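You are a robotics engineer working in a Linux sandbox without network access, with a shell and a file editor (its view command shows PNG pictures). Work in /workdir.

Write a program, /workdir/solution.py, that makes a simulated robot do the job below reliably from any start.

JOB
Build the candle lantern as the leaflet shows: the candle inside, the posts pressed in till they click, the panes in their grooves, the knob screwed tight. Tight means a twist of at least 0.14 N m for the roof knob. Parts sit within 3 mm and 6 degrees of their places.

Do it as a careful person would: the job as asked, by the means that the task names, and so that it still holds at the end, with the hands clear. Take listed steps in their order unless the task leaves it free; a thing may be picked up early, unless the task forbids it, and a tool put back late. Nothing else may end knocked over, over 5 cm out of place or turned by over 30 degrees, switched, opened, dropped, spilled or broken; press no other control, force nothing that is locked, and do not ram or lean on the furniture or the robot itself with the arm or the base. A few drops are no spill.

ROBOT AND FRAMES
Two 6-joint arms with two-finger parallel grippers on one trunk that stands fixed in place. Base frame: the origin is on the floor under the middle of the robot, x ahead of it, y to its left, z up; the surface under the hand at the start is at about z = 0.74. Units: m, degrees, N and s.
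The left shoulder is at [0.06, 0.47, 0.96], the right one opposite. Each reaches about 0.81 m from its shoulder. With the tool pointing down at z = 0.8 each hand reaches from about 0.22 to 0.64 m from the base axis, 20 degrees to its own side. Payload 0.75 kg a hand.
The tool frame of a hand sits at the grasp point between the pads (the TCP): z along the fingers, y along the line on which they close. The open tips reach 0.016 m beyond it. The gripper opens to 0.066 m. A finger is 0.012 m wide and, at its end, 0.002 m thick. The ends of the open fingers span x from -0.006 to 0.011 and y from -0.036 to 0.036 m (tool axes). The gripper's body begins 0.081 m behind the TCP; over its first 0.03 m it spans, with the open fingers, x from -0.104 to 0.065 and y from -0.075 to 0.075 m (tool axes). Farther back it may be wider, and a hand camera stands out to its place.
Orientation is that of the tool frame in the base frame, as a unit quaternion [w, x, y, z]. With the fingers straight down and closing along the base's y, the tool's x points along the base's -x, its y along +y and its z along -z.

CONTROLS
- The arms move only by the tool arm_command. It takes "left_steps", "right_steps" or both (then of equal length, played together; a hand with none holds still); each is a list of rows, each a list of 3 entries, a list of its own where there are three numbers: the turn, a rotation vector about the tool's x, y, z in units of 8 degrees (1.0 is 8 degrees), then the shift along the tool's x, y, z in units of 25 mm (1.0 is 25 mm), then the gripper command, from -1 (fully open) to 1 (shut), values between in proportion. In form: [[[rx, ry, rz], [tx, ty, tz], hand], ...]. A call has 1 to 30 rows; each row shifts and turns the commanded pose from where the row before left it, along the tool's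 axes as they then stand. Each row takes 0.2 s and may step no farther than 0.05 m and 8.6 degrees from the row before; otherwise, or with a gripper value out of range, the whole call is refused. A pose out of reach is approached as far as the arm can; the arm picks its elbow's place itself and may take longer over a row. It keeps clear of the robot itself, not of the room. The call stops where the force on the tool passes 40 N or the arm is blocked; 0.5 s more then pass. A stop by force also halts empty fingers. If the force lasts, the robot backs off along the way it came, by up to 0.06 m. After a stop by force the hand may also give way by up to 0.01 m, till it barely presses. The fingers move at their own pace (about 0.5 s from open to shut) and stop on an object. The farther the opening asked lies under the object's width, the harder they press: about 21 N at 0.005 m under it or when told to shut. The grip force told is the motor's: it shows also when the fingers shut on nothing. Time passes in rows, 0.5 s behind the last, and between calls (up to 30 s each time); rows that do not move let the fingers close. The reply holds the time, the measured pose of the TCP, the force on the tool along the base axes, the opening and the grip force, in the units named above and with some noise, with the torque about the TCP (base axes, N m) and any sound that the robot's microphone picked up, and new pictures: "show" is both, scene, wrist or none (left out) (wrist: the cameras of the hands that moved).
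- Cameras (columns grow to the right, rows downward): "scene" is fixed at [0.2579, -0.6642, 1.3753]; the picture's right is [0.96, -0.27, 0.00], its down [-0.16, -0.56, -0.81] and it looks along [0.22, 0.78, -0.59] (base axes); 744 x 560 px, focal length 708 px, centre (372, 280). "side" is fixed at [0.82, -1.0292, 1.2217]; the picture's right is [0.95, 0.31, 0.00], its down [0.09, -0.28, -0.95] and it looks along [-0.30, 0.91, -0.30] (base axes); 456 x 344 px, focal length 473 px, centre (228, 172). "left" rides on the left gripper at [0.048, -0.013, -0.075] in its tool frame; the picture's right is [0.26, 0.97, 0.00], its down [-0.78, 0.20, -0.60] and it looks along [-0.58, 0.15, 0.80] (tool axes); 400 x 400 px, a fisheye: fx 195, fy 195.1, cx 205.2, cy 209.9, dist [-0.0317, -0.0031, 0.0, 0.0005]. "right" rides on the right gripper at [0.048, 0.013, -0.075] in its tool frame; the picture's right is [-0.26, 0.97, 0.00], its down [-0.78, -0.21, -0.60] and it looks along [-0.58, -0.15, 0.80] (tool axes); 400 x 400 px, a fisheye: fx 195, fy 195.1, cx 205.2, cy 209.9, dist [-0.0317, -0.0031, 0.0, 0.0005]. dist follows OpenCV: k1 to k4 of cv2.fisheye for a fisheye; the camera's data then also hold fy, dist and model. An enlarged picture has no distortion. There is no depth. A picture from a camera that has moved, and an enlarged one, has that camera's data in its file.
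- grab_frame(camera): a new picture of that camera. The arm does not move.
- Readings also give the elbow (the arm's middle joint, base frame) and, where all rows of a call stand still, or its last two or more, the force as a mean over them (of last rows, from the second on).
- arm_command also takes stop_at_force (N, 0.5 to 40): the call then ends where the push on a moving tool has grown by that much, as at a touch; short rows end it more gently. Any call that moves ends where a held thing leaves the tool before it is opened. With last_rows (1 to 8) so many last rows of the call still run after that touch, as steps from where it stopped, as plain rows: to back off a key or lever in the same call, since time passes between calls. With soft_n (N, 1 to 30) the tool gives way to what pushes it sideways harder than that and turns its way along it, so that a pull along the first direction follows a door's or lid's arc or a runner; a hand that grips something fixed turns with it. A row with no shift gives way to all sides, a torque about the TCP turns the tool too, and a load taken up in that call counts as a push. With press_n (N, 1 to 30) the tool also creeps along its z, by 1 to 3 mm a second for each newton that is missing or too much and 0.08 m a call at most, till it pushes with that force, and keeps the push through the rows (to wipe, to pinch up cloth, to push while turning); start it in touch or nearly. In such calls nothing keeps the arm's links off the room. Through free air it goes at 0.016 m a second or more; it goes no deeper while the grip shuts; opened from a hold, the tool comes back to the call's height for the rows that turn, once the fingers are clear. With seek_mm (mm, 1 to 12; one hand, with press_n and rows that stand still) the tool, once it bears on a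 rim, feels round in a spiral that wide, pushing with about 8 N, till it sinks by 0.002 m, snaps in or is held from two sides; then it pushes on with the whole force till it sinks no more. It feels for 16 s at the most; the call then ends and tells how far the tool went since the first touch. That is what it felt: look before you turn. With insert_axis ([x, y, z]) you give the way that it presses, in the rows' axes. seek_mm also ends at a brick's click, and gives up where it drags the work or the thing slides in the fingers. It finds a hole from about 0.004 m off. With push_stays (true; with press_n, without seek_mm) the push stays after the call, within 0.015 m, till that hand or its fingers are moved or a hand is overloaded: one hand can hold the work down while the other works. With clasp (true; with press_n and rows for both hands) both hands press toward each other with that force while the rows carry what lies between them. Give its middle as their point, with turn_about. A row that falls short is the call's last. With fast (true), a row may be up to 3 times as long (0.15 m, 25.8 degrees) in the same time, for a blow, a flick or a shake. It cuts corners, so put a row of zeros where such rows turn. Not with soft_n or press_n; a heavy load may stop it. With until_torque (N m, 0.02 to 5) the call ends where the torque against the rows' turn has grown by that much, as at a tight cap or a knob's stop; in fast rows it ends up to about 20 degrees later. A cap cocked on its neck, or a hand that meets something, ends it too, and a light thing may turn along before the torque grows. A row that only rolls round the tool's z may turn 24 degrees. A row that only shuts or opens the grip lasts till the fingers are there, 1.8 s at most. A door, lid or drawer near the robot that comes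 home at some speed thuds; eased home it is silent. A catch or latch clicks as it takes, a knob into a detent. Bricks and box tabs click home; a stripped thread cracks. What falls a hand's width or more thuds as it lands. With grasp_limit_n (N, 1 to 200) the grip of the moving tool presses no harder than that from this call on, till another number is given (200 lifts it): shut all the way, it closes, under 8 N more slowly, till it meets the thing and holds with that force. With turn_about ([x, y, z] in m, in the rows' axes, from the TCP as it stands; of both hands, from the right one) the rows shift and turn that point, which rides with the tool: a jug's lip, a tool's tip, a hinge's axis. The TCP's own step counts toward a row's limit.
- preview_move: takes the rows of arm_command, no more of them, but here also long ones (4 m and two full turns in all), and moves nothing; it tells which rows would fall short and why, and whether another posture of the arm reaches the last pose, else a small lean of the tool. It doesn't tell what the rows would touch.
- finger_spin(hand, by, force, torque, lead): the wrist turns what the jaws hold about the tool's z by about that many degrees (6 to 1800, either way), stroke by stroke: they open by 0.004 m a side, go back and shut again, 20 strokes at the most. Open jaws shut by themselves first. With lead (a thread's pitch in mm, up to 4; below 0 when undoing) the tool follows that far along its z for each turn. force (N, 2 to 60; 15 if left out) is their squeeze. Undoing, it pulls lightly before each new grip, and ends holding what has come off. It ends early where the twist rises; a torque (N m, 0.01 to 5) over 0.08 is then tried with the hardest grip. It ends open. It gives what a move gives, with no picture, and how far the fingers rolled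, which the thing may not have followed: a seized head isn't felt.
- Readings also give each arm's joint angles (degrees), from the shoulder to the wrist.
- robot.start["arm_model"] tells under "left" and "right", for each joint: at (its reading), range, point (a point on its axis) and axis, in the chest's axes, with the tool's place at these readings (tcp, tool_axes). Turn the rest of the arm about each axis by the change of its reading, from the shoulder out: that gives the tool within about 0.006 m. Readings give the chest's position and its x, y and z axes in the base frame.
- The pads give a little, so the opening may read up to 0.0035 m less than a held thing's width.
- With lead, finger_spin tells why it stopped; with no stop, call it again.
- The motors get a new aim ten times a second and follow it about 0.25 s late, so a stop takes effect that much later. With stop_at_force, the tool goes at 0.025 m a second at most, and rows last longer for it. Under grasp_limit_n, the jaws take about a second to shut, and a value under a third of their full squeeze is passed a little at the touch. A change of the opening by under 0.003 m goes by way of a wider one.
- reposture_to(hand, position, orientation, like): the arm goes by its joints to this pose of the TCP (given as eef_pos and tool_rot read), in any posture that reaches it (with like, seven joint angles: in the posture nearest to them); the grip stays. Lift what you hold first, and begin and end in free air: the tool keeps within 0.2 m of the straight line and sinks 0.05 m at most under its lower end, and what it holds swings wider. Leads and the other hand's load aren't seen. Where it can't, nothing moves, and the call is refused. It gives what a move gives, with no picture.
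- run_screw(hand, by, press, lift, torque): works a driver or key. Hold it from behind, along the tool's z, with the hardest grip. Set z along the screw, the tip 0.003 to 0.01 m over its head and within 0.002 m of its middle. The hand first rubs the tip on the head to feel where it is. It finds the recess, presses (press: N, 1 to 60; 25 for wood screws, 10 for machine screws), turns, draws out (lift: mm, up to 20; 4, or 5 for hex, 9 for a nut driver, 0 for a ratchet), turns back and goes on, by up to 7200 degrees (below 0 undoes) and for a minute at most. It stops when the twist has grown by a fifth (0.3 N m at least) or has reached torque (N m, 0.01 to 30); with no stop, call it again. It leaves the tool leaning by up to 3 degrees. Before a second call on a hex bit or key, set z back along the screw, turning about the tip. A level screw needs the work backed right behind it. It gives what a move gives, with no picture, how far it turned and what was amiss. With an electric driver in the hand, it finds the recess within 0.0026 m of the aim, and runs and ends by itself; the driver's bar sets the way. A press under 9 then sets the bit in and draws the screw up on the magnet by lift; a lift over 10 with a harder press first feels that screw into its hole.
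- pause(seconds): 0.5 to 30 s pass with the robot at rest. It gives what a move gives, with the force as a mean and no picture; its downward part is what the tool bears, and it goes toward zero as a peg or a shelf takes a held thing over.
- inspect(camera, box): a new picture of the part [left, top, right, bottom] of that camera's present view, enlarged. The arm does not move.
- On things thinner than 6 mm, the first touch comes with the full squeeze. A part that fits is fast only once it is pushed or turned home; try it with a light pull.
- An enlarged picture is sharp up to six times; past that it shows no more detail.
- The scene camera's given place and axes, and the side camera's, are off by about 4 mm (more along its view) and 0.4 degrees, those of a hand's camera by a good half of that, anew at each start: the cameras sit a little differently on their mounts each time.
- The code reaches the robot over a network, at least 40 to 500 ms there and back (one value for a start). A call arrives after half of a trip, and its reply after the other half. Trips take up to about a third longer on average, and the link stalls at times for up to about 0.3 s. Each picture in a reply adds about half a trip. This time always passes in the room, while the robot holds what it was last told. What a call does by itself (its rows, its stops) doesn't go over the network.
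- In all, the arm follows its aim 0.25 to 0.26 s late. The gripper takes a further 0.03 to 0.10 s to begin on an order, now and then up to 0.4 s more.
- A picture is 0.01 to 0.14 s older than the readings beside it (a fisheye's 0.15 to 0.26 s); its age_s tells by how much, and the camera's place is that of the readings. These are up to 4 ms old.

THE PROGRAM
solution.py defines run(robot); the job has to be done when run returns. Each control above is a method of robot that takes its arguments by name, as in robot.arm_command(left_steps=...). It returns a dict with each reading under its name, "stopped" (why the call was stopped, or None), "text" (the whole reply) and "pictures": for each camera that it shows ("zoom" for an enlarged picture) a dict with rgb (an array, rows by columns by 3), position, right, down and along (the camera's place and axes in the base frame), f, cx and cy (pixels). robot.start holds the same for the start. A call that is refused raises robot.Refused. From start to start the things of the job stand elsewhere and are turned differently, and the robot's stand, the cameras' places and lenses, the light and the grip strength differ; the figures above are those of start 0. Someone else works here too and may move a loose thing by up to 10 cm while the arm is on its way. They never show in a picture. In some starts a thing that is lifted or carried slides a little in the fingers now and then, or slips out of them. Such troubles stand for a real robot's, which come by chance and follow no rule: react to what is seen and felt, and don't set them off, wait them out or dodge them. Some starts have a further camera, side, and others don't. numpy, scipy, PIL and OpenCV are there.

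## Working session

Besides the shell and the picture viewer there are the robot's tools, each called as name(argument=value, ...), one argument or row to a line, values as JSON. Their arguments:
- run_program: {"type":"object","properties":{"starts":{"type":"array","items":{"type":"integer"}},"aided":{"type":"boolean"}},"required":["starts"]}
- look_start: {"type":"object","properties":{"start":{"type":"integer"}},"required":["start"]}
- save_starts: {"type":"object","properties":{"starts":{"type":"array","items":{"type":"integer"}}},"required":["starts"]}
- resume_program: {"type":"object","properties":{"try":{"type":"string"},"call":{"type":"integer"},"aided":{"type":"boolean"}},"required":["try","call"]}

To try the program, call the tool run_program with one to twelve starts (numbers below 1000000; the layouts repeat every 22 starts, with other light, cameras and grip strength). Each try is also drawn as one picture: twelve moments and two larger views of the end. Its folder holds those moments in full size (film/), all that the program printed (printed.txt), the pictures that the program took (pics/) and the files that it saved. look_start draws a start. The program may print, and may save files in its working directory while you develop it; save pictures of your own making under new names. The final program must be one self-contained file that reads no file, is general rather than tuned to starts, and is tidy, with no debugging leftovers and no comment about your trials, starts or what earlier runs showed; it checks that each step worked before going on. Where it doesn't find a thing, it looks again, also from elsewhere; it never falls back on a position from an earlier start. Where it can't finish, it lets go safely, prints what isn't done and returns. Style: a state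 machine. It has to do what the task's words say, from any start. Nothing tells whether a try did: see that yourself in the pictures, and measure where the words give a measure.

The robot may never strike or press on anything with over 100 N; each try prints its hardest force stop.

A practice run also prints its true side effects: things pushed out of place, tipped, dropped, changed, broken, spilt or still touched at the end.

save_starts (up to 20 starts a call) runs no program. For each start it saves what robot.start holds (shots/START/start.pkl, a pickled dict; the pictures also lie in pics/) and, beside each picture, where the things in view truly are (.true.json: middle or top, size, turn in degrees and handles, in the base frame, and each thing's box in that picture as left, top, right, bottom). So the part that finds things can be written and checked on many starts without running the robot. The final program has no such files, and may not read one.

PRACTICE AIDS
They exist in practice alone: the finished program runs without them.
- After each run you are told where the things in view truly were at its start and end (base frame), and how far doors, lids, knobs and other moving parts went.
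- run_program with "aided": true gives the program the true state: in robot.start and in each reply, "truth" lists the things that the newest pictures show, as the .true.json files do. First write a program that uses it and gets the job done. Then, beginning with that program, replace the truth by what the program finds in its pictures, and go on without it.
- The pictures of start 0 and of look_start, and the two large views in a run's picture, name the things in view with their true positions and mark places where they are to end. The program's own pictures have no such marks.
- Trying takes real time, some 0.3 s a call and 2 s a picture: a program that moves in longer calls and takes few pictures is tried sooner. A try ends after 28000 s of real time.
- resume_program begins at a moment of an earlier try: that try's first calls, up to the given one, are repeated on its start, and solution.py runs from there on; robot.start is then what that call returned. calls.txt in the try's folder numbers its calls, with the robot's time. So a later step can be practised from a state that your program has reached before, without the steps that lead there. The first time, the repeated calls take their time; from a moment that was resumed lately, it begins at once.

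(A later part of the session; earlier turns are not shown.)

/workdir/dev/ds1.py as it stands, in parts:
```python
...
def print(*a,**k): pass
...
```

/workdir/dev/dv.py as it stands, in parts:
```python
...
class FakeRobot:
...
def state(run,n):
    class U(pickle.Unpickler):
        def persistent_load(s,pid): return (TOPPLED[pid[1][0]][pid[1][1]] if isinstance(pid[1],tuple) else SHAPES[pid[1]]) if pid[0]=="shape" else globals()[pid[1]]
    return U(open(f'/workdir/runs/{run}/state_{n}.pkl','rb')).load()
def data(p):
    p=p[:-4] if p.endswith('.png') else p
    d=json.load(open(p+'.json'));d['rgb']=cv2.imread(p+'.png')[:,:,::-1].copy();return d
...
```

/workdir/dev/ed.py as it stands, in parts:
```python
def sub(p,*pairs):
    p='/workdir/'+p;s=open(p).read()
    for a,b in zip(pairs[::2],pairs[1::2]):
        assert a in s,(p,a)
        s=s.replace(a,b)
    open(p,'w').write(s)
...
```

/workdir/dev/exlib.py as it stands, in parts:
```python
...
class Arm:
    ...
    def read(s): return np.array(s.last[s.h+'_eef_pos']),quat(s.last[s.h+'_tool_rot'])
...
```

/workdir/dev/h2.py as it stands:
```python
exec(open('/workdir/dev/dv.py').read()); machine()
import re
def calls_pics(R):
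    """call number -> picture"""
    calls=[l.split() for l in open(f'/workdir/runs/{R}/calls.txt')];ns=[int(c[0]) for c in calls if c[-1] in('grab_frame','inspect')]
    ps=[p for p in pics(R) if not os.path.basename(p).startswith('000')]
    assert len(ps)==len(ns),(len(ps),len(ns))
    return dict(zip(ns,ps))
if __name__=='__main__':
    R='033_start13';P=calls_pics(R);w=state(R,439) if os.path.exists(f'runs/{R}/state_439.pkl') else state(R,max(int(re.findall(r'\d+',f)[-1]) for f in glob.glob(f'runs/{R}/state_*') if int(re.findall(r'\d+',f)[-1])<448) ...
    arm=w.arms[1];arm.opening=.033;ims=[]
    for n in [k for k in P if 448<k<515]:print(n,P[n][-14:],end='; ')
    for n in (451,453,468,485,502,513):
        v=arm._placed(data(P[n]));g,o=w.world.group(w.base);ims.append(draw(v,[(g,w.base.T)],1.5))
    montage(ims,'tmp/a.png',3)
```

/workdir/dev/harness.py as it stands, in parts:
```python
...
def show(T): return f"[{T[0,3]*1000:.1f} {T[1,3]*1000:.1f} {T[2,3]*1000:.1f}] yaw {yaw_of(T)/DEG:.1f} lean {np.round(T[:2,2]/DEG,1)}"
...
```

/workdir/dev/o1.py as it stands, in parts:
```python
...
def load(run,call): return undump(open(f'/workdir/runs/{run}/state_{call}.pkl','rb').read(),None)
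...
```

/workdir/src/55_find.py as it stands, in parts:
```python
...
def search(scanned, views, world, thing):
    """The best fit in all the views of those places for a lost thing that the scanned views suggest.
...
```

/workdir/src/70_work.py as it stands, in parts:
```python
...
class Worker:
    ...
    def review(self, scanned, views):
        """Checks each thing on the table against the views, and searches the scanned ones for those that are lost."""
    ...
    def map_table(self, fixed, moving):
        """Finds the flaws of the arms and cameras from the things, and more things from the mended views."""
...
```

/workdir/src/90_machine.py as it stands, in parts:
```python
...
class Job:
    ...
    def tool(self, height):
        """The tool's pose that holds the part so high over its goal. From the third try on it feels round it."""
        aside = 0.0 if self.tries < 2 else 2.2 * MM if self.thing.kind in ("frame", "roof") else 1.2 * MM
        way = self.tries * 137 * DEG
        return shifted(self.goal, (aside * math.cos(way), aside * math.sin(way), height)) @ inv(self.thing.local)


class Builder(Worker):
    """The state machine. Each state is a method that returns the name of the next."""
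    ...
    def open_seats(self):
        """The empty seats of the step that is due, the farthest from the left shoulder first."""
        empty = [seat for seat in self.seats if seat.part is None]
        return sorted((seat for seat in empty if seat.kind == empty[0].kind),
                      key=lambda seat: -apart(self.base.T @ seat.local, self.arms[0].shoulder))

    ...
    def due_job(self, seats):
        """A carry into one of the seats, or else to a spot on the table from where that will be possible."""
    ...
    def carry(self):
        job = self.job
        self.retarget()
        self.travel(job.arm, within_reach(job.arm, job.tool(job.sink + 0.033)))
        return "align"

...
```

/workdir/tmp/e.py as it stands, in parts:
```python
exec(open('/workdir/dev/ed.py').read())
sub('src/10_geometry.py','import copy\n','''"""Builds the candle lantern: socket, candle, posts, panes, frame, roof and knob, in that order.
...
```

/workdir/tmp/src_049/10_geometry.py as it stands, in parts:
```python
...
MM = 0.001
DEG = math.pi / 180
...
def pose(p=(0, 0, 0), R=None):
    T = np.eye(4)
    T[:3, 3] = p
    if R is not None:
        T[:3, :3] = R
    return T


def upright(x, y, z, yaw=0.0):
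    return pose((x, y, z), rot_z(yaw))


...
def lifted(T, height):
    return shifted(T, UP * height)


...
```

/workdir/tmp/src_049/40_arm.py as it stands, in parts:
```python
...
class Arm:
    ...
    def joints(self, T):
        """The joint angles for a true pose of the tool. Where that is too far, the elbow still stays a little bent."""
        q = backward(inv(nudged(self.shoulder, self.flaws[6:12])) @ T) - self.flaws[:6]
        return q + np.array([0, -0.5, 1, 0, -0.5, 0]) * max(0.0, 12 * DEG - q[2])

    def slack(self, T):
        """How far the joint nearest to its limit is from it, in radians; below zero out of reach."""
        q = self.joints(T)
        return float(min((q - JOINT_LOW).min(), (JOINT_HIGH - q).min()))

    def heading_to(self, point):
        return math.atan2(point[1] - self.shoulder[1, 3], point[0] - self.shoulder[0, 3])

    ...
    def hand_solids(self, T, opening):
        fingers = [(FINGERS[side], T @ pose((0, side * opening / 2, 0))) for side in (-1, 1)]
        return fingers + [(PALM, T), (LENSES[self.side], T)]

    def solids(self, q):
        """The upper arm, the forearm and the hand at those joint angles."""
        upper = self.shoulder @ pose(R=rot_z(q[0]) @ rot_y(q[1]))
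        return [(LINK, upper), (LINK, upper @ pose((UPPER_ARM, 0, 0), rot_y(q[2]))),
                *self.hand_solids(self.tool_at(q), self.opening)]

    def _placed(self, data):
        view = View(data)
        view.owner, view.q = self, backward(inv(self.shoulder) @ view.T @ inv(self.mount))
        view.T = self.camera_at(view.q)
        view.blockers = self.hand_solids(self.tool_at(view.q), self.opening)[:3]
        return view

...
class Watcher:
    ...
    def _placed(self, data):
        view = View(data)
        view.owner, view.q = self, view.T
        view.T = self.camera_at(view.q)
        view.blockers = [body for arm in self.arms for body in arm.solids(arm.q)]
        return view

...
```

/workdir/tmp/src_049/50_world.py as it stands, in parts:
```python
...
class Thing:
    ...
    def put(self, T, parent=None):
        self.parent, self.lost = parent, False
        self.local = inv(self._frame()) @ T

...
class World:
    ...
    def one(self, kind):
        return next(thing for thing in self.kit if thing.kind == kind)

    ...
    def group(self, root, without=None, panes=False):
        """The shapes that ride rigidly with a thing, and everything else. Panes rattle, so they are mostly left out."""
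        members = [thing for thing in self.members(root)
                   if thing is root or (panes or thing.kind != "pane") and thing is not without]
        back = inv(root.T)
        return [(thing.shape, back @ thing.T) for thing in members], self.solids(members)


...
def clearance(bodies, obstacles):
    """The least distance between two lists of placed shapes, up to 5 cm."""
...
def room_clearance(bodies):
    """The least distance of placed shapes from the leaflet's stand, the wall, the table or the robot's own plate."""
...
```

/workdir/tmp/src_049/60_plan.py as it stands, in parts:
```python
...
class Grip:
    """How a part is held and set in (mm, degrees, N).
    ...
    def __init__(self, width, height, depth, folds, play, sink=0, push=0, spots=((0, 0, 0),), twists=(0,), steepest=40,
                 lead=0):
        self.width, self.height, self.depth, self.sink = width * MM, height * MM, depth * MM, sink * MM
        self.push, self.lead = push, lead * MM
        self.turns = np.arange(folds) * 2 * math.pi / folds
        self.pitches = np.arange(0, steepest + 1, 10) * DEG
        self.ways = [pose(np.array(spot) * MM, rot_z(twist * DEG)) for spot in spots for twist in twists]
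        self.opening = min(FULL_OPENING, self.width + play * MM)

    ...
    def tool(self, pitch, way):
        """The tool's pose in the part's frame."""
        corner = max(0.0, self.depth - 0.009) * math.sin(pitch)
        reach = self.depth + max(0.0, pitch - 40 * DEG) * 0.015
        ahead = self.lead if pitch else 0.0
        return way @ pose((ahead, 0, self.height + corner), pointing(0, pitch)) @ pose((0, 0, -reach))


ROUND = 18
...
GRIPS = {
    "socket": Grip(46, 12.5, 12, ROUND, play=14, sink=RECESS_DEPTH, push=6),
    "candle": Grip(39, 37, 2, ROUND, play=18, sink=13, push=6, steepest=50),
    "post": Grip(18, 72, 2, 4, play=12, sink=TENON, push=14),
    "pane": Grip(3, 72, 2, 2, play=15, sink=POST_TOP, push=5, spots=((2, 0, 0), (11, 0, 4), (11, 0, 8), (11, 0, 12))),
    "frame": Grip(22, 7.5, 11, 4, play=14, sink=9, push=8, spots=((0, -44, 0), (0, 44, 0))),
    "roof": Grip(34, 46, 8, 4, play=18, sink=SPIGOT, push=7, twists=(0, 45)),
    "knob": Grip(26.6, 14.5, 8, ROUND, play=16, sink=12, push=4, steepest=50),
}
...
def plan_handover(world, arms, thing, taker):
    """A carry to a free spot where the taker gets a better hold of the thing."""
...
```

```bash
cd /workdir && cat src/40_arm.py
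```

```text
# ---------------------------------------------------------------- the arms

UPPER_ARM, FOREARM, WRIST = 0.30594, 0.3, 0.1998
TOOL_AXES = np.array([[0, 0, 1.0], [0, 1, 0], [-1, 0, 0]])
JOINT_LOW = np.array([-150, -150, 16, -110, 14, -170]) * DEG
JOINT_HIGH = np.array([150, -9.2, 150, 110, 122, 170]) * DEG
STIFFNESS = np.array([4.0, 5.0, 4.5, 2.0, 2.8, 1.0]) / DEG
FULL_OPENING = 0.066


class Trouble(Exception):
    """A step did not go as planned; the state machine looks again and decides anew."""


def forward(q):
    """The tool's pose from the shoulder."""
    upper = rot_z(q[0]) @ rot_y(q[1])
    lower = upper @ rot_y(q[2])
    hand = lower @ rot_x(q[3]) @ rot_y(q[4]) @ rot_x(q[5])
    return pose(UPPER_ARM * upper[:, 0] + FOREARM * lower[:, 0] + WRIST * hand[:, 0], hand @ TOOL_AXES)


def backward(T):
    """The elbow-up joint angles for a tool pose from the shoulder; the elbow is straight where it is too far."""
    x, y, z = T[:3, 3] - WRIST * T[:3, 2]
    bend = (x * x + y * y + z * z - UPPER_ARM ** 2 - FOREARM ** 2) / (2 * UPPER_ARM * FOREARM)
    elbow = math.acos(min(1.0, max(-1.0, bend)))
    swing = math.atan2(y, x)
    crook = math.atan2(FOREARM * math.sin(elbow), UPPER_ARM + FOREARM * math.cos(elbow))
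    lift = -math.atan2(z, math.hypot(x, y)) - crook
    M = (rot_z(swing) @ rot_y(lift + elbow)).T @ T[:3, :3] @ TOOL_AXES.T
    return np.array([swing, lift, elbow, math.atan2(M[1, 0], -M[2, 0]), math.acos(min(1.0, max(-1.0, M[0, 0]))),
                     math.atan2(M[0, 1], M[0, 2])])


def pointing(heading, pitch=0.0):
    """The tool's axes with the fingers down, leaning by pitch toward heading and closing across it."""
    return rot_z(heading) @ rot_y(-pitch) @ np.diag([-1.0, 1, -1])


def levers(q):
    """How the tool shifts and turns along its own axes for a turn of each joint."""
    here = forward(q)
    return np.stack([gap(here, forward(q + d)) for d in np.eye(6) * 1e-6], axis=1) / 1e-6


class Friction:
    """Learns where the joints come to rest: at their aim plus sag, short of it by drag in the way they came."""

    REVERSAL = np.array([0.08, 0.1, 0.15, 0.12, 0.15, 0.12]) * DEG
    DRIFT = np.r_[0.2, 0.4, 0.4, 0.4, 0.4, 0.4, 0.02, 0.08, 0.04, 0.02, 0.02, 0.02] * DEG
    SCATTER = np.r_[[0.5 * MM] * 3, [0.17 * DEG] * 3]

    def __init__(self):
        self.sag = np.array([0, 0.65, 0, 0, 0, 0]) * DEG
        self.drag = np.array([0.14, 0.78, 0.36, 0.2, 0.25, 0.15]) * DEG
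        self.doubt = np.diag((2 * self.DRIFT) ** 2)

    def forget(self, share):
        self.doubt += np.diag(self.DRIFT ** 2) * min(share, 1.0)

    def learn(self, q, miss, ways):
        back = np.linalg.inv(levers(q))
        noise = back @ np.diag(self.SCATTER ** 2) @ back.T + np.diag((0.4 * self.REVERSAL) ** 2)
        H = np.hstack([np.eye(6), -np.diag(ways)])
        gain = self.doubt @ H.T @ np.linalg.inv(H @ self.doubt @ H.T + noise)
        step = gain @ miss
        self.sag = np.clip(self.sag + step[:6], -5 * DEG, 5 * DEG)
        self.drag = np.clip(self.drag + step[6:], 0, 2 * DEG)
        self.doubt = self.doubt - gain @ H @ self.doubt


class Arm:
    """Moves one arm in true poses. Its flaws are the offsets of its joints, its root and its camera."""

    spread = np.r_[[3 * DEG] * 6, [3 * MM] * 3, [0.2 * DEG] * 3, [2.5 * MM] * 3, [0.3 * DEG] * 3]
    jitter = np.r_[[0.25 * MM] * 3, [0.07 * DEG] * 3]

    def __init__(self, robot, name):
        self.robot, self.name = robot, name
        self.side = 1 if name == "left" else -1
        self.shoulder = pose((0.06, 0.47 * self.side, 0.96))
        self.flaws = np.zeros(len(self.spread))
        self.held, self.holds = None, []
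        self.asked = FULL_OPENING
        self.snaps, self.adrift = 0, False
        self._read(robot.start)
        self.mount = inv(self.shoulder @ forward(self.q)) @ View(robot.start["pictures"][name]).T
        self.friction = Friction()
        self.aim = self.shoulder @ forward(self.q - self.friction.sag)

    def _read(self, reply):
        w, x, y, z = reply[self.name + "_tool_rot"]
        read = pose(reply[self.name + "_eef_pos"], Rotation.from_quat([x, y, z, w]).as_matrix())
        self.q = backward(inv(self.shoulder) @ read)
        self.opening = reply[self.name + "_gripper_width"]
        self.force = np.array(reply[self.name + "_contact_force"])  #D
        self.twist = float(np.dot(reply[self.name + "_torque"], -self.tool[:3, 2]))
        self.snaps += "snap" in reply.get("text", "")

    def tool_at(self, q, flaws=None):
        flaws = self.flaws if flaws is None else flaws
        return nudged(self.shoulder, flaws[6:12]) @ forward(q + flaws[:6])

    def camera_at(self, q, flaws=None):
        flaws = self.flaws if flaws is None else flaws
        return nudged(self.tool_at(q, flaws) @ self.mount, flaws[12:])

    @property
    def tool(self):
        return self.tool_at(self.q)

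    def joints(self, T):
        """The joint angles for a true pose of the tool. Where that is too far, the elbow still stays a little bent."""
        q = backward(inv(nudged(self.shoulder, self.flaws[6:12])) @ T) - self.flaws[:6]
        return q + np.array([0, -0.5, 1, 0, -0.5, 0]) * max(0.0, 12 * DEG - q[2])

    def slack(self, T):
        """How far the joint nearest to its limit is from it, in radians; below zero out of reach."""
        q = self.joints(T)
        return float(min((q - JOINT_LOW).min(), (JOINT_HIGH - q).min()))

    def heading_to(self, point):
        return math.atan2(point[1] - self.shoulder[1, 3], point[0] - self.shoulder[0, 3])

    # -- commands

    def _row(self, step):
        grip = float(np.clip(1 - 2 * self.asked / FULL_OPENING, -1, 1))
        return [(step[3:] / (8 * DEG)).tolist(), (step[:3] / (25 * MM)).tolist(), grip]

    def _send(self, rows, options):
        """Plays the rows. True if they ended early at the torque that the options ask for."""
        size = math.ceil(len(rows) / math.ceil(len(rows) / 30))
        for first in range(0, len(rows), size):
            try:
                reply = self.robot.arm_command(**{self.name + "_steps": rows[first:first + size]}, **options)
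            except self.robot.Refused as refusal:
                self.aim = self.shoulder @ forward(self.q)
                raise Trouble(f"the {self.name} arm refused: {refusal}") from refusal
            self._read(reply)
            self.adrift |= "out of reach" in reply["text"]
            if reply["stopped"]:
                self.aim, self.adrift = self.shoulder @ forward(self.q), False
                if "until_torque" in options and "torque" in reply["stopped"]:
                    return True
                raise Trouble(f"the {self.name} arm {reply['stopped']}")
        return False

    def _aim_at(self, path, options):
        """Aims at the joint angles of the path, one row for each, more where a step is too long."""
        rows = []
        for q in path:
            goal = self.shoulder @ forward(q - self.friction.sag)
            step = gap(self.aim, goal)
            for left in range(max(1, math.ceil(max(norm(step[:3]) / 0.048, norm(step[3:]) / (8.3 * DEG)))), 0, -1):
                step = gap(self.aim, goal) / left
                rows.append(self._row(step))
                self.aim = nudged(self.aim, step)
        self._send(rows, options)

    def _bend(self, q, force):
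        """How much farther the soft joints must aim for the tool to push with that force."""
        return levers(q)[:3].T @ self.tool_at(q)[:3, :3].T @ force / STIFFNESS

    def follow(self, path, free=True, push=None, pull=None, **options):
        """Follows a path of joint angles, each aimed at beyond its friction.

        In free air the miss at its end teaches the friction, or else where the aim lies, if a row has fallen short.
        push is a force that builds up at the end of the path; pull is one that is kept up all the way.
        """
        friction, ways, aims = self.friction, np.zeros(6), []
        for before, q in zip([self.q] + path, path):
            ways = np.clip(ways + (q - before) / friction.REVERSAL, -1, 1)
            aims.append(q + friction.drag * ways)
        friction.forget(0.004 + np.abs(path[-1] - self.q).max() / (40 * DEG))
        if pull is not None:
            aims = [aim + self._bend(path[-1], pull) for aim in aims + aims[-1:]]
        elif push is not None:
            count = 2 + int(norm(push) / 2)
            aims += [aims[-1] + self._bend(path[-1], push) * min(1.0, k / count) for k in range(1, count + 3)]
        else:
            aims += aims[-1:] * 2 + path[-1:]
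        self._aim_at(aims, options)
        if free and self.adrift:
            self.aim, self.adrift = self.shoulder @ forward(self.q - friction.sag), False
            friction.forget(1.0)
        elif free:
            friction.learn(self.q, self.q - path[-1], ways)

    def haul(self, way, press):
        """Drags what the fingers pinch along tool poses, pulling the harder the more it lags. Gives the last lag.

        Far behind, it waits for the thing and bears down on it less; where the fingers climb, it bears down more.
        """
        pull, way, waits = np.zeros(3), list(way), 0
        while way and waits < 5:
            self.follow(self.line(self.tool, way[0], 0.02), free=False, pull=pull - press * UP)
            miss = way[0][:3, 3] - self.tool[:3, 3]
            lag, climb = norm(miss[:2]), max(0.0, -miss[2] - 0.5 * MM)
            print("    haul", len(way), (miss * 1000).round(1), pull.round(1), round(press, 1), self.force, round(self.opening * 1000, 1))  #D
            press = float(np.clip(press + 2000 * climb - 2 * (lag > 0.02 and not climb), 0, 12))
            pull = pull + 280 * miss * (1, 1, 0)
            pull *= min(1.0, 22 / max(norm(pull), 1e-9))
            way, waits = (way, waits + 1) if lag > (0.024 if len(way) > 1 else 0.0045) else (way[1:], 0)
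        return lag

    def roll(self, angle, step, rests=0, **options):
        """Turns the last joint alone. True if a torque that the options ask for has ended the turn."""
        count = max(1, math.ceil(abs(angle) / step))
        self.aim = self.aim @ pose(R=rot_z(angle))
        rows = [self._row(np.r_[np.zeros(5), angle / count])] * count + [self._row(np.zeros(6))] * rests
        return self._send(rows, options)

    def relax(self):
        """Stops pushing."""
        self._aim_at([self.q] * 2, {})

    def grip(self, opening, **options):
        self.asked = min(opening, FULL_OPENING)
        self._send([self._row(np.zeros(6))] * 3, options)

    def line(self, start, end, pace):
        """Joint angles along a straight line, so many metres to the row."""
        step = gap(start, end)
        count = max(1, math.ceil(max(norm(step[:3]) / pace, norm(step[3:]) / (4 * pace))))
        return [self.joints(nudged(start, step * k / count)) for k in range(1, count + 1)]

    def glide(self, T, pace=0.01, **how):
        self.follow(self.line(self.tool, T, pace), **how)

    def settle(self, T, within, height, point=(0, 0, 0), tries=6):
        """Comes to rest at T in free air, with that point of the tool's frame so near to its place."""
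        for attempt in range(tries + 1):
            miss = apply(T, point) - apply(self.tool, point)
            if attempt >= 2: print("    settle", attempt, (miss * 1000).round(1), (self.q / DEG).round(), (self.friction.sag / DEG).round(2), self.force)  #D
            if (norm(miss[:2]) < within and abs(miss[2]) < height and norm(gap(self.tool, T)[3:]) < 0.8 * DEG
                    or attempt == tries or attempt >= 3 and norm(miss) > 7 * MM):
                return miss
            self.glide(T, 0.008)

    # -- pictures

    def hand_solids(self, T, opening):
        fingers = [(FINGERS[side], T @ pose((0, side * opening / 2, 0))) for side in (-1, 1)]
        return fingers + [(PALM, T), (LENSES[self.side], T)]

    def solids(self, q):
        """The upper arm, the forearm and the hand at those joint angles."""
        upper = self.shoulder @ pose(R=rot_z(q[0]) @ rot_y(q[1]))
        return [(LINK, upper), (LINK, upper @ pose((UPPER_ARM, 0, 0), rot_y(q[2]))),
                *self.hand_solids(self.tool_at(q), self.opening)]

    def _placed(self, data):
        view = View(data)
        view.owner, view.q = self, backward(inv(self.shoulder) @ view.T @ inv(self.mount))
        view.T = self.camera_at(view.q)
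        view.blockers = self.hand_solids(self.tool_at(view.q), self.opening)[:3]
        return view

    def look(self):
        return self._placed(self.robot.grab_frame(camera=self.name)["pictures"][self.name])

    def zoom(self, view, points):
        """An enlarged picture round those points of the view."""
        return self._placed(self.robot.inspect(camera=self.name, box=view.box(points))["pictures"]["zoom"])


class Watcher:
    """A camera that is fixed in the room. Its flaws are the error of its given pose."""

    spread = np.r_[4 * MM, 4 * MM, 8 * MM, [0.4 * DEG] * 3]
    jitter = np.r_[[0.05 * MM] * 3, [0.005 * DEG] * 3]

    def __init__(self, robot, name, arms):
        self.robot, self.name, self.arms = robot, name, arms
        self.flaws = np.zeros(6)

    def camera_at(self, given, flaws=None):
        return nudged(given, self.flaws if flaws is None else flaws)

    def _placed(self, data):
        view = View(data)
        view.owner, view.q = self, view.T
        view.T = self.camera_at(view.q)
        view.blockers = [body for arm in self.arms for body in arm.solids(arm.q)]
        return view

    def look(self):
        return self._placed(self.robot.grab_frame(camera=self.name)["pictures"][self.name])

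    def zoom(self, view, points):
        return self._placed(self.robot.inspect(camera=self.name, box=view.box(points))["pictures"]["zoom"])
```

save_starts(
  starts=[266],
)

```text
shots/266: start.pkl, pics/000_scene.true.json, pics/000_right.true.json, pics/000_left.true.json, pics/000_side.true.json
```

```bash
cd /workdir && ls runs/051_start266/pics | grep png | head -30; grep -c . runs/051_start266/calls.txt; grep -n "arm_model" -r dev/*.py | head -3; python3 - <<'E'
import pickle
s=pickle.load(open('shots/0/start.pkl','rb'))
import pprint
for j in s['arm_model']['left']['joints'] if 'joints' in s['arm_model']['left'] else [s['arm_model']['left']]: print(j)
E
```

```text
000_left.png
000_right.png
000_scene.png
000_side.png
001_scene.png
002_zoom.png
007_scene.png
008_zoom.png
011_right.png
013_right.png
016_right.png
018_right.png
021_right.png
023_right.png
027_right.png
031_right.png
036_right.png
041_left.png
044_left.png
046_left.png
049_left.png
051_left.png
054_left.png
056_left.png
059_left.png
063_left.png
067_left.png
089_left.png
092_left.png
099_left.png
542
{'at': [8.48, 5.48, 0.0, 98.86, 0.09, 76.46, 8.46], 'range': [[-175.0, 175.0], [-104.0, 70.0], [0.0, 0.0], [2.0, 178.0], [-175.0, 175.0], [-105.0, 126.0], [-175.0, 175.0]], 'point': [[0.06, 0.47, -0.0481], [0.06, 0.47, 0.0], [0.06, 0.47, 0.0], [0.147, 0.457, 0.2929], [0.3386, 0.4284, 0.2434], [0.4344, 0.4141, 0.2187], [0.433, 0.4142, 0.1139]], 'axis': [[0.0, 0.0, -1.0], [0.1475, 0.9891, 0.0], [0.0, 0.0, 0.0], [0.1475, 0.9891, 0.0], [-0.9583, 0.1429, 0.2476], [0.1472, 0.9891, -0.0015], [0.0139, -0.0006, 0.9999]], 'slides': [False, False, False, False, False, False, False], 'tcp': [0.4317, 0.4143, 0.0189], 'tool_axes': [[-0.9999, -0.0008, 0.0131], [-0.0008, 1.0, 0.0006], [-0.0131, 0.0006, -0.9999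]]}
```

```bash
cd /workdir && cat > dev/q1.py <<'E'
exec(open('/workdir/dev/h2.py').read().split("if __name__")[0])
def overlay(*a,**k): pass
def dev_snap(*a,**k): pass
R='051_start266'
w=Builder(FakeRobot(266))
P=calls_pics(R)
ns=sorted(P)
def mk(n):
    p=P[n];cam=re.findall(r'_(\w+)\.png',os.path.basename(p))[0]
    return cam,data(p)
fixed=[w.scene._placed(mk(2)[1])]
for a in w.arms: a.q=a.joints(w.rests[a])
fixed.append(w.scene._placed(mk(8)[1]))
w.review(fixed,fixed)
mov=[]
for n in ns:
    if 8<n<=63:
        cam,d=mk(n);mov.append(w.arms[cam=='right']._placed(d))
print(len(mov))
views=w.map_table(fixed,mov)
for arm in w.arms: print(arm.name,(arm.flaws / np.r_[[DEG] * 6, [MM] * 3, [DEG] * 3, [MM] * 3, [DEG] * 3]).round(1))
k=w.world.one('knob');print(show(k.T))
np.savez('tmp/flaws266.npz',l=w.arms[0].flaws,r=w.arms[1].flaws,k=k.T)
E
timeout 550 python3 dev/q1.py | tail -8; grep -h "^left \[" runs/04[689]_*/log.txt runs/050*/log.txt | cut -c1-50
```

```text
left [ 0.5  0.3 -0.1 -1.4  2.2 -1.5  1.7  2.4  1.7
left [ 0.7  0.2 -0.6 -2.7 -0.4  1.8 -1.8  2.3  0.7
left [ 0.1 -0.  -0.1 -1.1 -0.9 -0.1 -0.1  2.3 -0.4
left [ 1.5 -0.2  0.  -5.   0.4 -2.7 -0.3  3.4  0.3
left [-0.5  0.3 -0.3  1.2  0.4  0.4  0.3  0.6  1.1
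left [-0.9  0.4 -0.6  1.8 -0.8 -1.6 -0.8  0.6  0.3
left [ 0.2  0.2 -0.1 -2.  -3.8  0.4 -1.6  0.7  1.8
left [-1.4  0.2 -0.3  3.7  0.4 -1.2 -0.4 -3.7  1. 
left [ 0.5  0.  -0.2 -2.3 -3.5  1.4 -4.3  2.   0. 
left [-1.5  0.2 -0.5  4.1 -0.1 -0.5  0.1 -0.2  0.5
left [ 0.1 -0.2  0.3 -0.5 -1.1  0.4  1.7  0.5  1.3
left [-0.8  0.1  0.   2.6  1.9 -2.3 -0.4  0.   3. 
left [ 0.6  0.3 -0.1 -1.4  2.2 -1.5  1.9  0.9  0.5
left [-0.2  0.1 -0.5  0.7  1.9  0.9  1.6 -0.5 -0. 
left [ 0.5  0.1 -0.  -0.8  1.7  1.4  0.5 -0.3  0.1
left [-0.3 -0.3  0.5  0.1 -0.7 -0.3 -1.  -0.1  1.5
left [-1.1  0.1 -0.6  2.3 -1.8 -3.2 -6.6  2.1 -0.2
left [-0.1 -0.1  0.  -0.1 -1.2  1.9 -1.4  1.6  0.4
left [-0.8 -0.2  0.1  1.5 -1.  -2.1 -1.1  0.9  0.7
left [-0.9  0.3  0.2  2.4 -3.2 -2.1 -0.7 -1.4  1.1
left [-0.1  0.2  0.1  0.2 -0.3 -4.   2.  -1.1  0.6
left [-1.1  0.4 -0.2  3.   1.7  4.8  1.8 -0.9  1.2
left [ 0.5  0.2  0.1 -2.4 -0.1 -3.6 -0.8  0.9  0.6
left [-0.8  0.2 -0.1  2.6  2.  -2.2  0.5 -0.9  2.5
left [-0.3 -0.4  0.5  0.1 -0.7 -0.4 -0.9 -0.4  1.4
left [ 0.5  0.1  0.2 -2.4 -0.1 -3.6 -0.8  1.   0.9
left [-0.8  0.3 -0.2  2.6  2.  -2.2  0.4 -0.8  2.8
left [ 0.8  0.2 -0.5 -2.6 -0.4  2.  -1.5  2.6  1.3
left [ 0.3 -0.1 -0.  -1.2 -0.8  0.1 -0.9  1.5  1.3
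left [ 1.7 -0.2 -0.1 -5.   0.5 -2.7 -1.4  2.2  0.2
left [-0.3  0.3 -0.3  1.1  0.4  0.4 -0.7  1.4  1.1
left [-0.8  0.3 -0.4  1.7 -0.8 -1.3 -1.3 -0.9  1.2
left [-1.2  0.3 -0.4  3.7  0.5 -1.1  0.3 -2.4  0.5
left [ 0.3  0.1 -0.2 -2.4 -3.5  1.3 -2.7  2.6 -0.2
left [-1.2  0.2 -0.6  4.2 -0.  -0.6 -2.2  0.8  0.5
left [ 0.1 -0.1  0.2 -0.5 -1.1  0.3  1.   0.9  0.4
left [ 0.4  0.1 -0.1 -1.4 -1.1  0.3 -1.   1.1  1.7
left [-0.5 -0.3  0.4  0.1 -0.7 -0.3 -1.6 -1.   1.5
left [-1.1  0.2 -0.5  2.3 -1.9 -3.2 -4.3  1.1  0.5
left [ 0.   0.1 -0.2 -0.1 -1.1  1.8 -1.3  2.6  0.2
left [-0.8  0.1 -0.4  1.6 -0.9 -2.  -1.   0.6 -0.4
left [-1.1  0.3  0.2  2.4 -3.2 -2.2 -1.7 -1.   0.5
left [ 0.1  0.1  0.1  0.2 -0.3 -3.9 -0.   0.1  1. 
left [-1.   0.5 -0.2  3.1  1.7  4.5  0.8  0.3  1.9
left [ 0.5  0.2  0.1 -2.4 -0.1 -3.7 -1.7  1.9  0.2
left [-0.8  0.2 -0.1  2.6  2.  -2.1  0.9 -0.6  1.6
left [ 0.8  0.3  0.  -1.4  2.2 -1.5  1.2  1.7  1.4
left [ 0.8  0.1 -0.5 -2.6 -0.4  2.  -2.1  2.6  0.1Traceback (most recent call last):
  File "/workdir/dev/q1.py", line 13, in <module>
    fixed.append(w.scene._placed(mk(8)[1]))
                                 ~~^^^
  File "/workdir/dev/q1.py", line 9, in mk
    p=P[n];cam=re.findall(r'_(\w+)\.png',os.path.basename(p))[0]
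      ~^^^
KeyError: 8
```

```bash
cd /workdir && sed -i 's/^P=calls_pics(R)/P={int(os.path.basename(p)[:3]):p for p in glob.glob(f"runs\/{R}\/pics\/*.png") if not os.path.basename(p).startswith("000")}/' dev/q1.py && timeout 550 python3 dev/q1.py | tail -8
```

```text
  find socket [(0.81, None), (0.57, None)]
  search knob 0.66/0.38 [644.3 33.9 739.7] yaw 0.2 lean [-0.  0.]
  seek knob 0.62 2309 [ 1.   -0.49 -0.81] [-1.93 -2.54 -2.1 ]
  find knob [(0.66, None), (0.62, None)]
  supports {'base': 1.0, 'frame': 0.99, 'roof': 0.91, 'post rack': 0.93, 'pane rack': 0.91, 'candle': 0.91, 'socket': 0.83, 'knob': 0.87}
left [ 0.1  0.1 -0.5  0.7  1.9  0.9  1.2 -1.6  0.6 -0.1  0.2  0.   2.2  2.3  2.5  0.2  0.1  0. ]
right [ 0.6 -0.  -0.3 -1.5  0.1  2.3  0.2  0.2  1.1 -0.1  0.1  0.  -0.5  1.3 -2.2  0.1 -0.2 -0.1]
[644.3 33.9 740.0] yaw 2.4 lean [0. 0.]
```

```bash
cd /workdir && cat > dev/q2.py <<'E'
exec(open('/workdir/dev/h2.py').read().split("if __name__")[0])
R='048_start222'
ns=sorted(int(re.findall(r'\d+',f)[-1]) for f in glob.glob(f'runs/{R}/state_*'))
for n in ns:
    w=state(R,n)
    if sum(s.part is not None for s in w.seats)==12: break
print(n)
z=np.load('tmp/flaws266.npz');w.arms[0].flaws=z['l'];w.arms[1].flaws=z['r'];k=w.world.one('knob');k.put(z['k'])
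arm=w.arms[0];g=GRIPS['knob'];obs=w.world.solids([k])
for pitch in (40,45,50,55,60,65):
    for off in (-30,-20,-10,0,10):
        h=arm.heading_to(k.T[:3,3])+off*DEG
        T=upright(*k.T[:3,3],h)@g.tool(pitch*DEG,np.eye(4))
        hand=arm.hand_solids(T,g.opening)
        print(pitch,off,'slack %.1f up %.1f'%(arm.slack(T)/DEG,arm.slack(lifted(T,.03))/DEG),(arm.joints(T)/DEG).round(1),'fing %.1f body %.1f room %.1f tips %.1f'%(clearance(hand[:2],obs)*1e3,clearance(hand[2:],obs)*1e3,room_clearance(hand[2:])*1e3,room_clearance(hand[:2])*1e3), 'room up',[round(room_clearance(arm.hand_solids(lifted(T,u),g.opening)[2:])*1e3) for u in (.025,.06)])
print(plan_handover(w.world,w.arms,k,arm))
E
timeout 550 python3 dev/q2.py; grep -n "knob\|FINGERS\|PALM\|LENSES" src/20_shapes.py; grep -n "LEAFLET_" src/*.py | head -3
```

```text
420
40 -30 slack -7.6 up -4.9 [-30.5  -1.6  12.  -28.3  47.2  45.2] fing 50.0 body 31.9 room 30.4 tips 1.2 room up [42, 42]
40 -20 slack -7.8 up -4.9 [-32.4  -1.4  12.  -21.7  42.5  32.9] fing 50.0 body 35.7 room 30.4 tips 1.2 room up [42, 42]
40 -10 slack -4.3 up -0.6 [-34.5  -4.9  19.1 -13.5  35.6  18.9] fing 50.0 body 40.7 room 30.4 tips 1.2 room up [42, 42]
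40 0 slack -3.0 up 0.7 [-36.7  -6.2  21.8  -0.6  32.8  -0.9] fing 50.0 body 41.0 room 30.4 tips 1.2 room up [42, 42]
40 10 slack -4.3 up -0.6 [-39.   -4.9  19.1  12.4  35.5 -20.6] fing 50.0 body 35.3 room 30.4 tips 1.2 room up [42, 42]
45 -30 slack -8.8 up -6.0 [-29.7  -0.4  12.  -33.8  43.3  49.7] fing 50.0 body 28.3 room 22.5 tips 2.0 room up [42, 42]
45 -20 slack -3.1 up 0.8 [-31.8  -6.1  23.9 -32.3  32.6  44.3] fing 50.0 body 30.9 room 22.5 tips 2.0 room up [42, 42]
45 -10 slack 0.2 up 3.9 [-34.2  -9.4  30.6 -20.9  24.3  26.5] fing 47.1 body 33.8 room 22.5 tips 2.0 room up [42, 42]
45 0 slack 1.1 up 4.8 [-36.7 -10.3  32.6  -0.6  21.1  -0.9] fing 46.4 body 30.0 room 22.5 tips 2.0 room up [42, 42]
45 10 slack 0.2 up 3.9 [-39.2  -9.4  30.7  19.8  24.3 -28.2] fing 46.6 body 21.3 room 22.5 tips 2.0 room up [42, 42]
50 -30 slack -6.3 up -2.0 [-28.9  -2.9  19.7 -47.2  38.4  64.6] fing 50.0 body 21.0 room 14.4 tips 2.7 room up [39, 42]
50 -20 slack -0.3 up 3.6 [-31.2  -8.9  32.3 -46.3  25.5  58.5] fing 43.7 body 22.2 room 14.4 tips 2.7 room up [39, 42]
50 -10 slack 1.6 up 3.4 [-33.9 -11.7  38.1 -34.9  15.6  40.5] fing 40.0 body 25.6 room 14.4 tips 2.7 room up [39, 42]
50 0 slack -3.0 up -0.8 [-36.7 -12.5  39.9  -0.5  11.   -0.9] fing 41.0 body 19.9 room 14.4 tips 2.7 room up [39, 42]
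50 10 slack 1.6 up 3.4 [-39.5 -11.7  38.1  33.9  15.6 -42.4] fing 41.8 body 8.3 room 14.4 tips 2.7 room up [39, 42]
55 -30 slack -4.1 up 0.2 [-28.2  -5.1  27.1 -60.4  34.3  78. ] fing 42.7 body 19.9 room 6.0 tips 3.4 room up [31, 42]
55 -20 slack 1.1 up 5.1 [-30.7 -10.3  38.  -65.3  21.5  77.5] fing 36.4 body 21.5 room 6.0 tips 3.4 room up [31, 42]
55 -10 slack -4.0 up -2.9 [-33.6 -12.8  43.5 -64.4  10.   70.1] fing 32.9 body 25.8 room 6.0 tips 3.4 room up [31, 42]
55 0 slack -12.2 up -10.1 [-36.7 -13.6  45.3  -0.4   1.8  -1.1] fing 34.8 body 19.2 room 6.0 tips 3.4 room up [31, 42]
55 10 slack -4.0 up -2.9 [-39.8 -12.8  43.6  63.5  10.  -72. ] fing 36.7 body 3.7 room 6.0 tips 3.4 room up [31, 42]
60 -30 slack -3.4 up 1.0 [-27.5  -5.8  31.7 -74.2  32.9  91.6] fing 41.3 body 19.7 room -2.4 tips 4.0 room up [23, 42]
60 -20 slack 1.5 up 5.6 [-30.2 -10.7  42.1 -86.6  20.9  98.8] fing 34.6 body 20.6 room -2.4 tips 4.0 room up [23, 42]
60 -10 slack -3.9 up -4.3 [ -33.3  -13.1   47.6 -106.9   10.1  112.6] fing 30.3 body 17.9 room -2.4 tips 4.0 room up [23, 42]
60 0 slack -69.3 up -69.1 [ -36.7  -13.9   49.3  179.3    3.2 -180.7] fing 29.8 body 17.9 room -2.4 tips 4.0 room up [23, 42]
60 10 slack -3.8 up -4.2 [ -40.1  -13.1   47.6  105.9   10.2 -114.5] fing 34.0 body -2.0 room -2.4 tips 4.0 room up [23, 42]
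65 -30 slack -3.6 up 0.9 [-26.8  -5.6  34.7 -87.1  33.7 104.3] fing 41.0 body 16.4 room -10.9 tips 4.4 room up [14, 42]
65 -20 slack 1.1 up 5.4 [ -29.7  -10.3   45.  -105.2   23.2  117.3] fing 35.9 body 14.6 room -10.9 tips 4.4 room up [14, 42]
65 -10 slack -23.6 up -18.8 [ -33.1  -12.7   50.4 -133.6   15.   139.3] fing 33.4 body 12.0 room -10.9 tips 4.4 room up [14, 42]
65 0 slack -70.6 up -70.6 [ -36.7  -13.5   52.2 -180.6   11.5 -180.8] fing 32.0 body 10.9 room -10.9 tips 4.4 room up [14, 42]
65 10 slack -22.5 up -17.7 [ -40.3  -12.7   50.5  132.5   15.1 -141.1] fing 33.8 body -4.0 room -10.9 tips 4.4 room up [14, 42]
223:def knob_shape():
296:FINGERS = {side: finger_shape(side) for side in (-1, 1)}
297:LENSES = {side: lens_shape(side) for side in (-1, 1)}
298:PALM = palm_shape()
303:          "pane": pane_shape(), "frame": frame_shape(), "roof": roof_shape(), "knob": knob_shape(),
307:           for kind, tilts in {"knob": (90, 61, 180), "candle": (90,)}.items()}
src/50_world.py:7:LEAFLET_FOOT = 0.725
src/50_world.py:8:LEAFLET_LEAN = 30 * DEG
src/50_world.py:118:    stand = (LEAFLET_FOOT - points[:, 0]) * math.cos(LEAFLET_LEAN) + heights * math.sin(LEAFLET_LEAN)Traceback (most recent call last):
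  File "/workdir/dev/q2.py", line 16, in <module>
    print(plan_handover(w.world,w.arms,k,arm))
          ~~~~~~~~~~~~~^^^^^^^^^^^^^^^^^^^^^^
  File "/workdir/src/60_plan.py", line 363, in plan_handover
    spots = sorted((T for T in free_spots(world, thing) if apart(T, thing.T) > 0.03),
                               ~~~~~~~~~~^^^^^^^^^^^^^^
  File "/workdir/src/60_plan.py", line 324, in free_spots
    free &= box_distances(places, thing.shape, world.clutter).min(-1, initial=1.0) > 0.025
                                               ^^^^^^^^^^^^^
AttributeError: 'World' object has no attribute 'clutter'
```

```bash
cd /workdir && cat > dev/q3.py <<'E'
exec(open('/workdir/dev/h2.py').read().split("if __name__")[0])
R='048_start222'
w=state(R,420);w.world.clutter=np.zeros((0,2))
F=[]
for f in glob.glob('runs/04[3689]_*/log.txt')+glob.glob('runs/050*/log.txt'):
    t=open(f).read();m=re.search(r'^left \[([^\]]*)\]',t,re.M)
    if m: F.append(np.array(m.group(1).split(),float)*np.r_[[DEG] * 6, [MM] * 3, [DEG] * 3, [MM] * 3, [DEG] * 3])
z=np.load('tmp/flaws266.npz');F.append(z['l'])
k=w.world.one('knob');arm=w.arms[0];g=GRIPS['knob'];obs=w.world.solids([k])
rng=np.random.default_rng(0)
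for name,pitches,step,extra in(('now',(40,50),20,0),('45',(40,45,50),20,0),('45,10',(40,45,50),10,0),('45,10,+2',(40,45,50),10,.002),('45,5',(40,45,50),5,0),('all',(42,44,46,48,50,52),2,0)):
    out=[]
    for f in F:
        arm.flaws=f
        for rep in range(3):
            p=np.array([.645,.032,.74])+np.r_[rng.normal(0,.0012,2),0];y0=rng.uniform(0,step);best=-99
            for pitch in pitches:
                for off in np.arange(-30,30,step)+y0:
                    T=upright(*p,arm.heading_to(p)+off*DEG)@g.tool(pitch*DEG,np.eye(4))@pose((0,0,-extra))
                    best=max(best,min(arm.slack(T),arm.slack(lifted(T,.03)))/DEG)
            out.append(best)
    print(name,np.percentile(out,[0,5,25,50,75]).round(1),'fail',np.mean(np.array(out)<=0).round(3))
E
timeout 550 python3 dev/q3.py; sed -n 215,235p src/20_shapes.py; grep -n "def finger_shape" -A12 src/20_shapes.py
```

```text
now [-1.6 -0.6  0.6  1.1  1.5] fail 0.121
45 [-1.1 -0.1  0.6  1.   1.5] fail 0.061
45,10 [-0.   0.5  1.1  1.4  1.7] fail 0.006
45,10,+2 [0.5 1.  1.6 1.9 2.1] fail 0.0
45,5 [-0.2  0.8  1.3  1.6  1.8] fail 0.006
all [0.8 1.1 1.4 1.7 2. ] fail 0.0
    s.flank(17, ridge + 2, CHIMNEY_TOP - 3, weight=0.6)
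    s.flank(3, CHIMNEY_TOP + 1.5, STUD_TOP - 2)
    s.circle(2.4, STUD_TOP - 0.3, weight=0.4)
    s.hull([(h * sx, h * sy, z) for sx, sy in CORNERS for h, z in ((58, SPIGOT), (58, eaves), (19.7, ridge))])
    s.drum(17, ridge, CHIMNEY_TOP - 1)
    return s


def knob_shape():
    s = Shape(2.0)
    s.circle(13.3, 19.3)
    s.circle(11, 21.9, weight=0.5)
    s.circle(13.3, 9.7)
    s.circle(9, 0.3, weight=0.4)
    s.flank(13.3, 11, 18)
    s.drum(13.5, 9.7, 19.3)
    s.drum(11.2, 18, 21.9)
    s.drum(9, 0, 10)
    return s


258:def finger_shape(side):
259-    """One finger in the tool's axes, its pad at y = 0."""
260-    s = Shape()
261-    rings = ((17, -7, 10, 3), (-42, -14, 25, 24), (-72, -18, 27, 26))
262-    s.hull([(x, side * y, z) for z, back, front, thick in rings for x in (back, front) for y in (-0.5, thick)])
263-    s.hull([(x, side * y, z) for x in (15, 33) for y in (2, 23) for z in (-43, -66)])
264-    return s
265-
266-
267-def palm_shape():
268-    """The fingers' rail, the bracket behind it and the wrist, in the tool's axes."""
269-    s = Shape()
270-    s.block(29, 76, -97, -73, (3, 0))
```

```bash
cd /workdir && python3 - <<'E'
exec(open('/workdir/dev/ed.py').read())
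sub('src/60_plan.py','self.pitches = np.arange(0, steepest + 1, 10) * DEG','self.pitches = [pitch * DEG for pitch in (0, 10, 20, 30, 40, 45, 50) if pitch <= steepest]')
sub('src/60_plan.py','max(0.0, pitch - 40 * DEG) * 0.015','max(0.0, pitch - 40 * DEG) * 0.02')
sub('src/60_plan.py','"knob": Grip(26.6, 14.5, 8, ROUND,','"knob": Grip(26.6, 14.5, 8, 2 * ROUND,')
E
cat > dev/q4.py <<'E'
exec(open('/workdir/dev/q3.py').read().split("for name,pitches")[0])
import time
res=[]
for f in F[::2]+F[-1:]:
    arm.flaws=f
    p=np.array([.645,.032,.74])+np.r_[rng.normal(0,.0012,2),0];k.put(upright(*p,rng.uniform(0,1)))
    t=time.time();w.attempts=1;job=w.due_job(w.open_seats())
    print(job and (round(job.carry.merit,2),round(job.carry.pitch/DEG),show(job.goal)),round(time.time()-t,1))
E
timeout 550 python3 dev/q4.py
python3 - <<'E'
import cv2,glob,numpy as np
ims=[]
for s in (267,271):
    ps=sorted(glob.glob(f'/workdir/runs/051_start{s}/pics/*.png'))[-8:]
    z=[p for p in ps if 'zoom' in p][-1:]+[p for p in ps if 'left' in p][-2:]
    row=[cv2.resize(cv2.imread(p),(int(cv2.imread(p).shape[1]*480/cv2.imread(p).shape[0]),480)) for p in z]
    r=np.hstack(row);ims.append(r)
W=max(i.shape[1] for i in ims)
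cv2.imwrite('/workdir/tmp/a.png',np.vstack([np.pad(i,((0,0),(0,W-i.shape[1]),(0,0))) for i in ims]))
E
```

```text
(np.float64(0.15), 50, '[592.5 333.5 740.0] yaw -17.7 lean [0. 0.]') 0.5
(np.float64(0.14), 50, '[592.5 333.5 740.0] yaw 22.3 lean [0. 0.]') 0.5
(np.float64(0.14), 50, '[592.5 333.5 740.0] yaw 11.1 lean [0. 0.]') 0.5
(np.float64(0.14), 50, '[592.5 333.5 740.0] yaw -19.8 lean [0. 0.]') 0.6
(np.float64(0.2), 45, '[592.5 333.5 740.0] yaw 11.8 lean [0. 0.]') 0.3
(np.float64(0.14), 50, '[592.5 333.5 740.0] yaw 21.0 lean [0. 0.]') 0.6
(np.float64(0.19), 45, '[592.5 333.5 740.0] yaw -28.4 lean [0. 0.]') 0.2
(np.float64(0.14), 50, '[592.5 333.5 740.0] yaw 17.1 lean [0. 0.]') 0.6
(np.float64(0.13), 50, '[592.5 333.5 740.0] yaw 47.1 lean [0. 0.]') 0.6
(np.float64(0.15), 50, '[592.5 333.5 740.0] yaw 17.3 lean [0. 0.]') 0.6
(np.float64(0.18), 45, '[592.5 333.5 740.0] yaw -32.3 lean [0. 0.]') 0.2
(np.float64(0.15), 50, '[592.5 333.5 740.0] yaw -2.2 lean [0. 0.]') 0.6
(np.float64(0.19), 45, '[592.5 333.5 740.0] yaw 23.5 lean [0. 0.]') 0.3
(np.float64(0.15), 50, '[592.5 333.5 740.0] yaw -1.6 lean [0. 0.]') 0.5
(np.float64(0.19), 45, '[592.5 333.5 740.0] yaw -7.6 lean [0. 0.]') 0.3
(np.float64(0.16), 50, '[592.5 333.5 740.0] yaw 15.7 lean [0. 0.]') 0.5
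(np.float64(0.19), 45, '[592.5 333.5 740.0] yaw 15.1 lean [0. 0.]') 0.2
(np.float64(0.2), 45, '[592.5 333.5 740.0] yaw -26.6 lean [0. 0.]') 0.2
(np.float64(0.19), 45, '[592.5 333.5 740.0] yaw -4.2 lean [0. 0.]') 0.2
(np.float64(0.14), 50, '[592.5 333.5 740.0] yaw -17.0 lean [0. 0.]') 0.6
(np.float64(0.15), 50, '[592.5 333.5 740.0] yaw -14.8 lean [0. 0.]') 0.5
(np.float64(0.15), 50, '[592.5 333.5 740.0] yaw 18.5 lean [0. 0.]') 0.5
(np.float64(0.14), 50, '[592.5 333.5 740.0] yaw 0.9 lean [0. 0.]') 0.6
(np.float64(0.15), 50, '[592.5 333.5 740.0] yaw 33.1 lean [0. 0.]') 0.5
(np.float64(0.15), 50, '[592.5 333.5 740.0] yaw 8.6 lean [0. 0.]') 0.6
(np.float64(0.15), 50, '[592.5 333.5 740.0] yaw 37.0 lean [0. 0.]') 0.5
(np.float64(0.19), 45, '[592.5 333.5 740.0] yaw 13.4 lean [0. 0.]') 0.2
(np.float64(0.18), 45, '[592.5 333.5 740.0] yaw 15.0 lean [0. 0.]') 0.2
(np.float64(0.19), 45, '[592.5 333.5 740.0] yaw 10.7 lean [0. 0.]') 0.2
```

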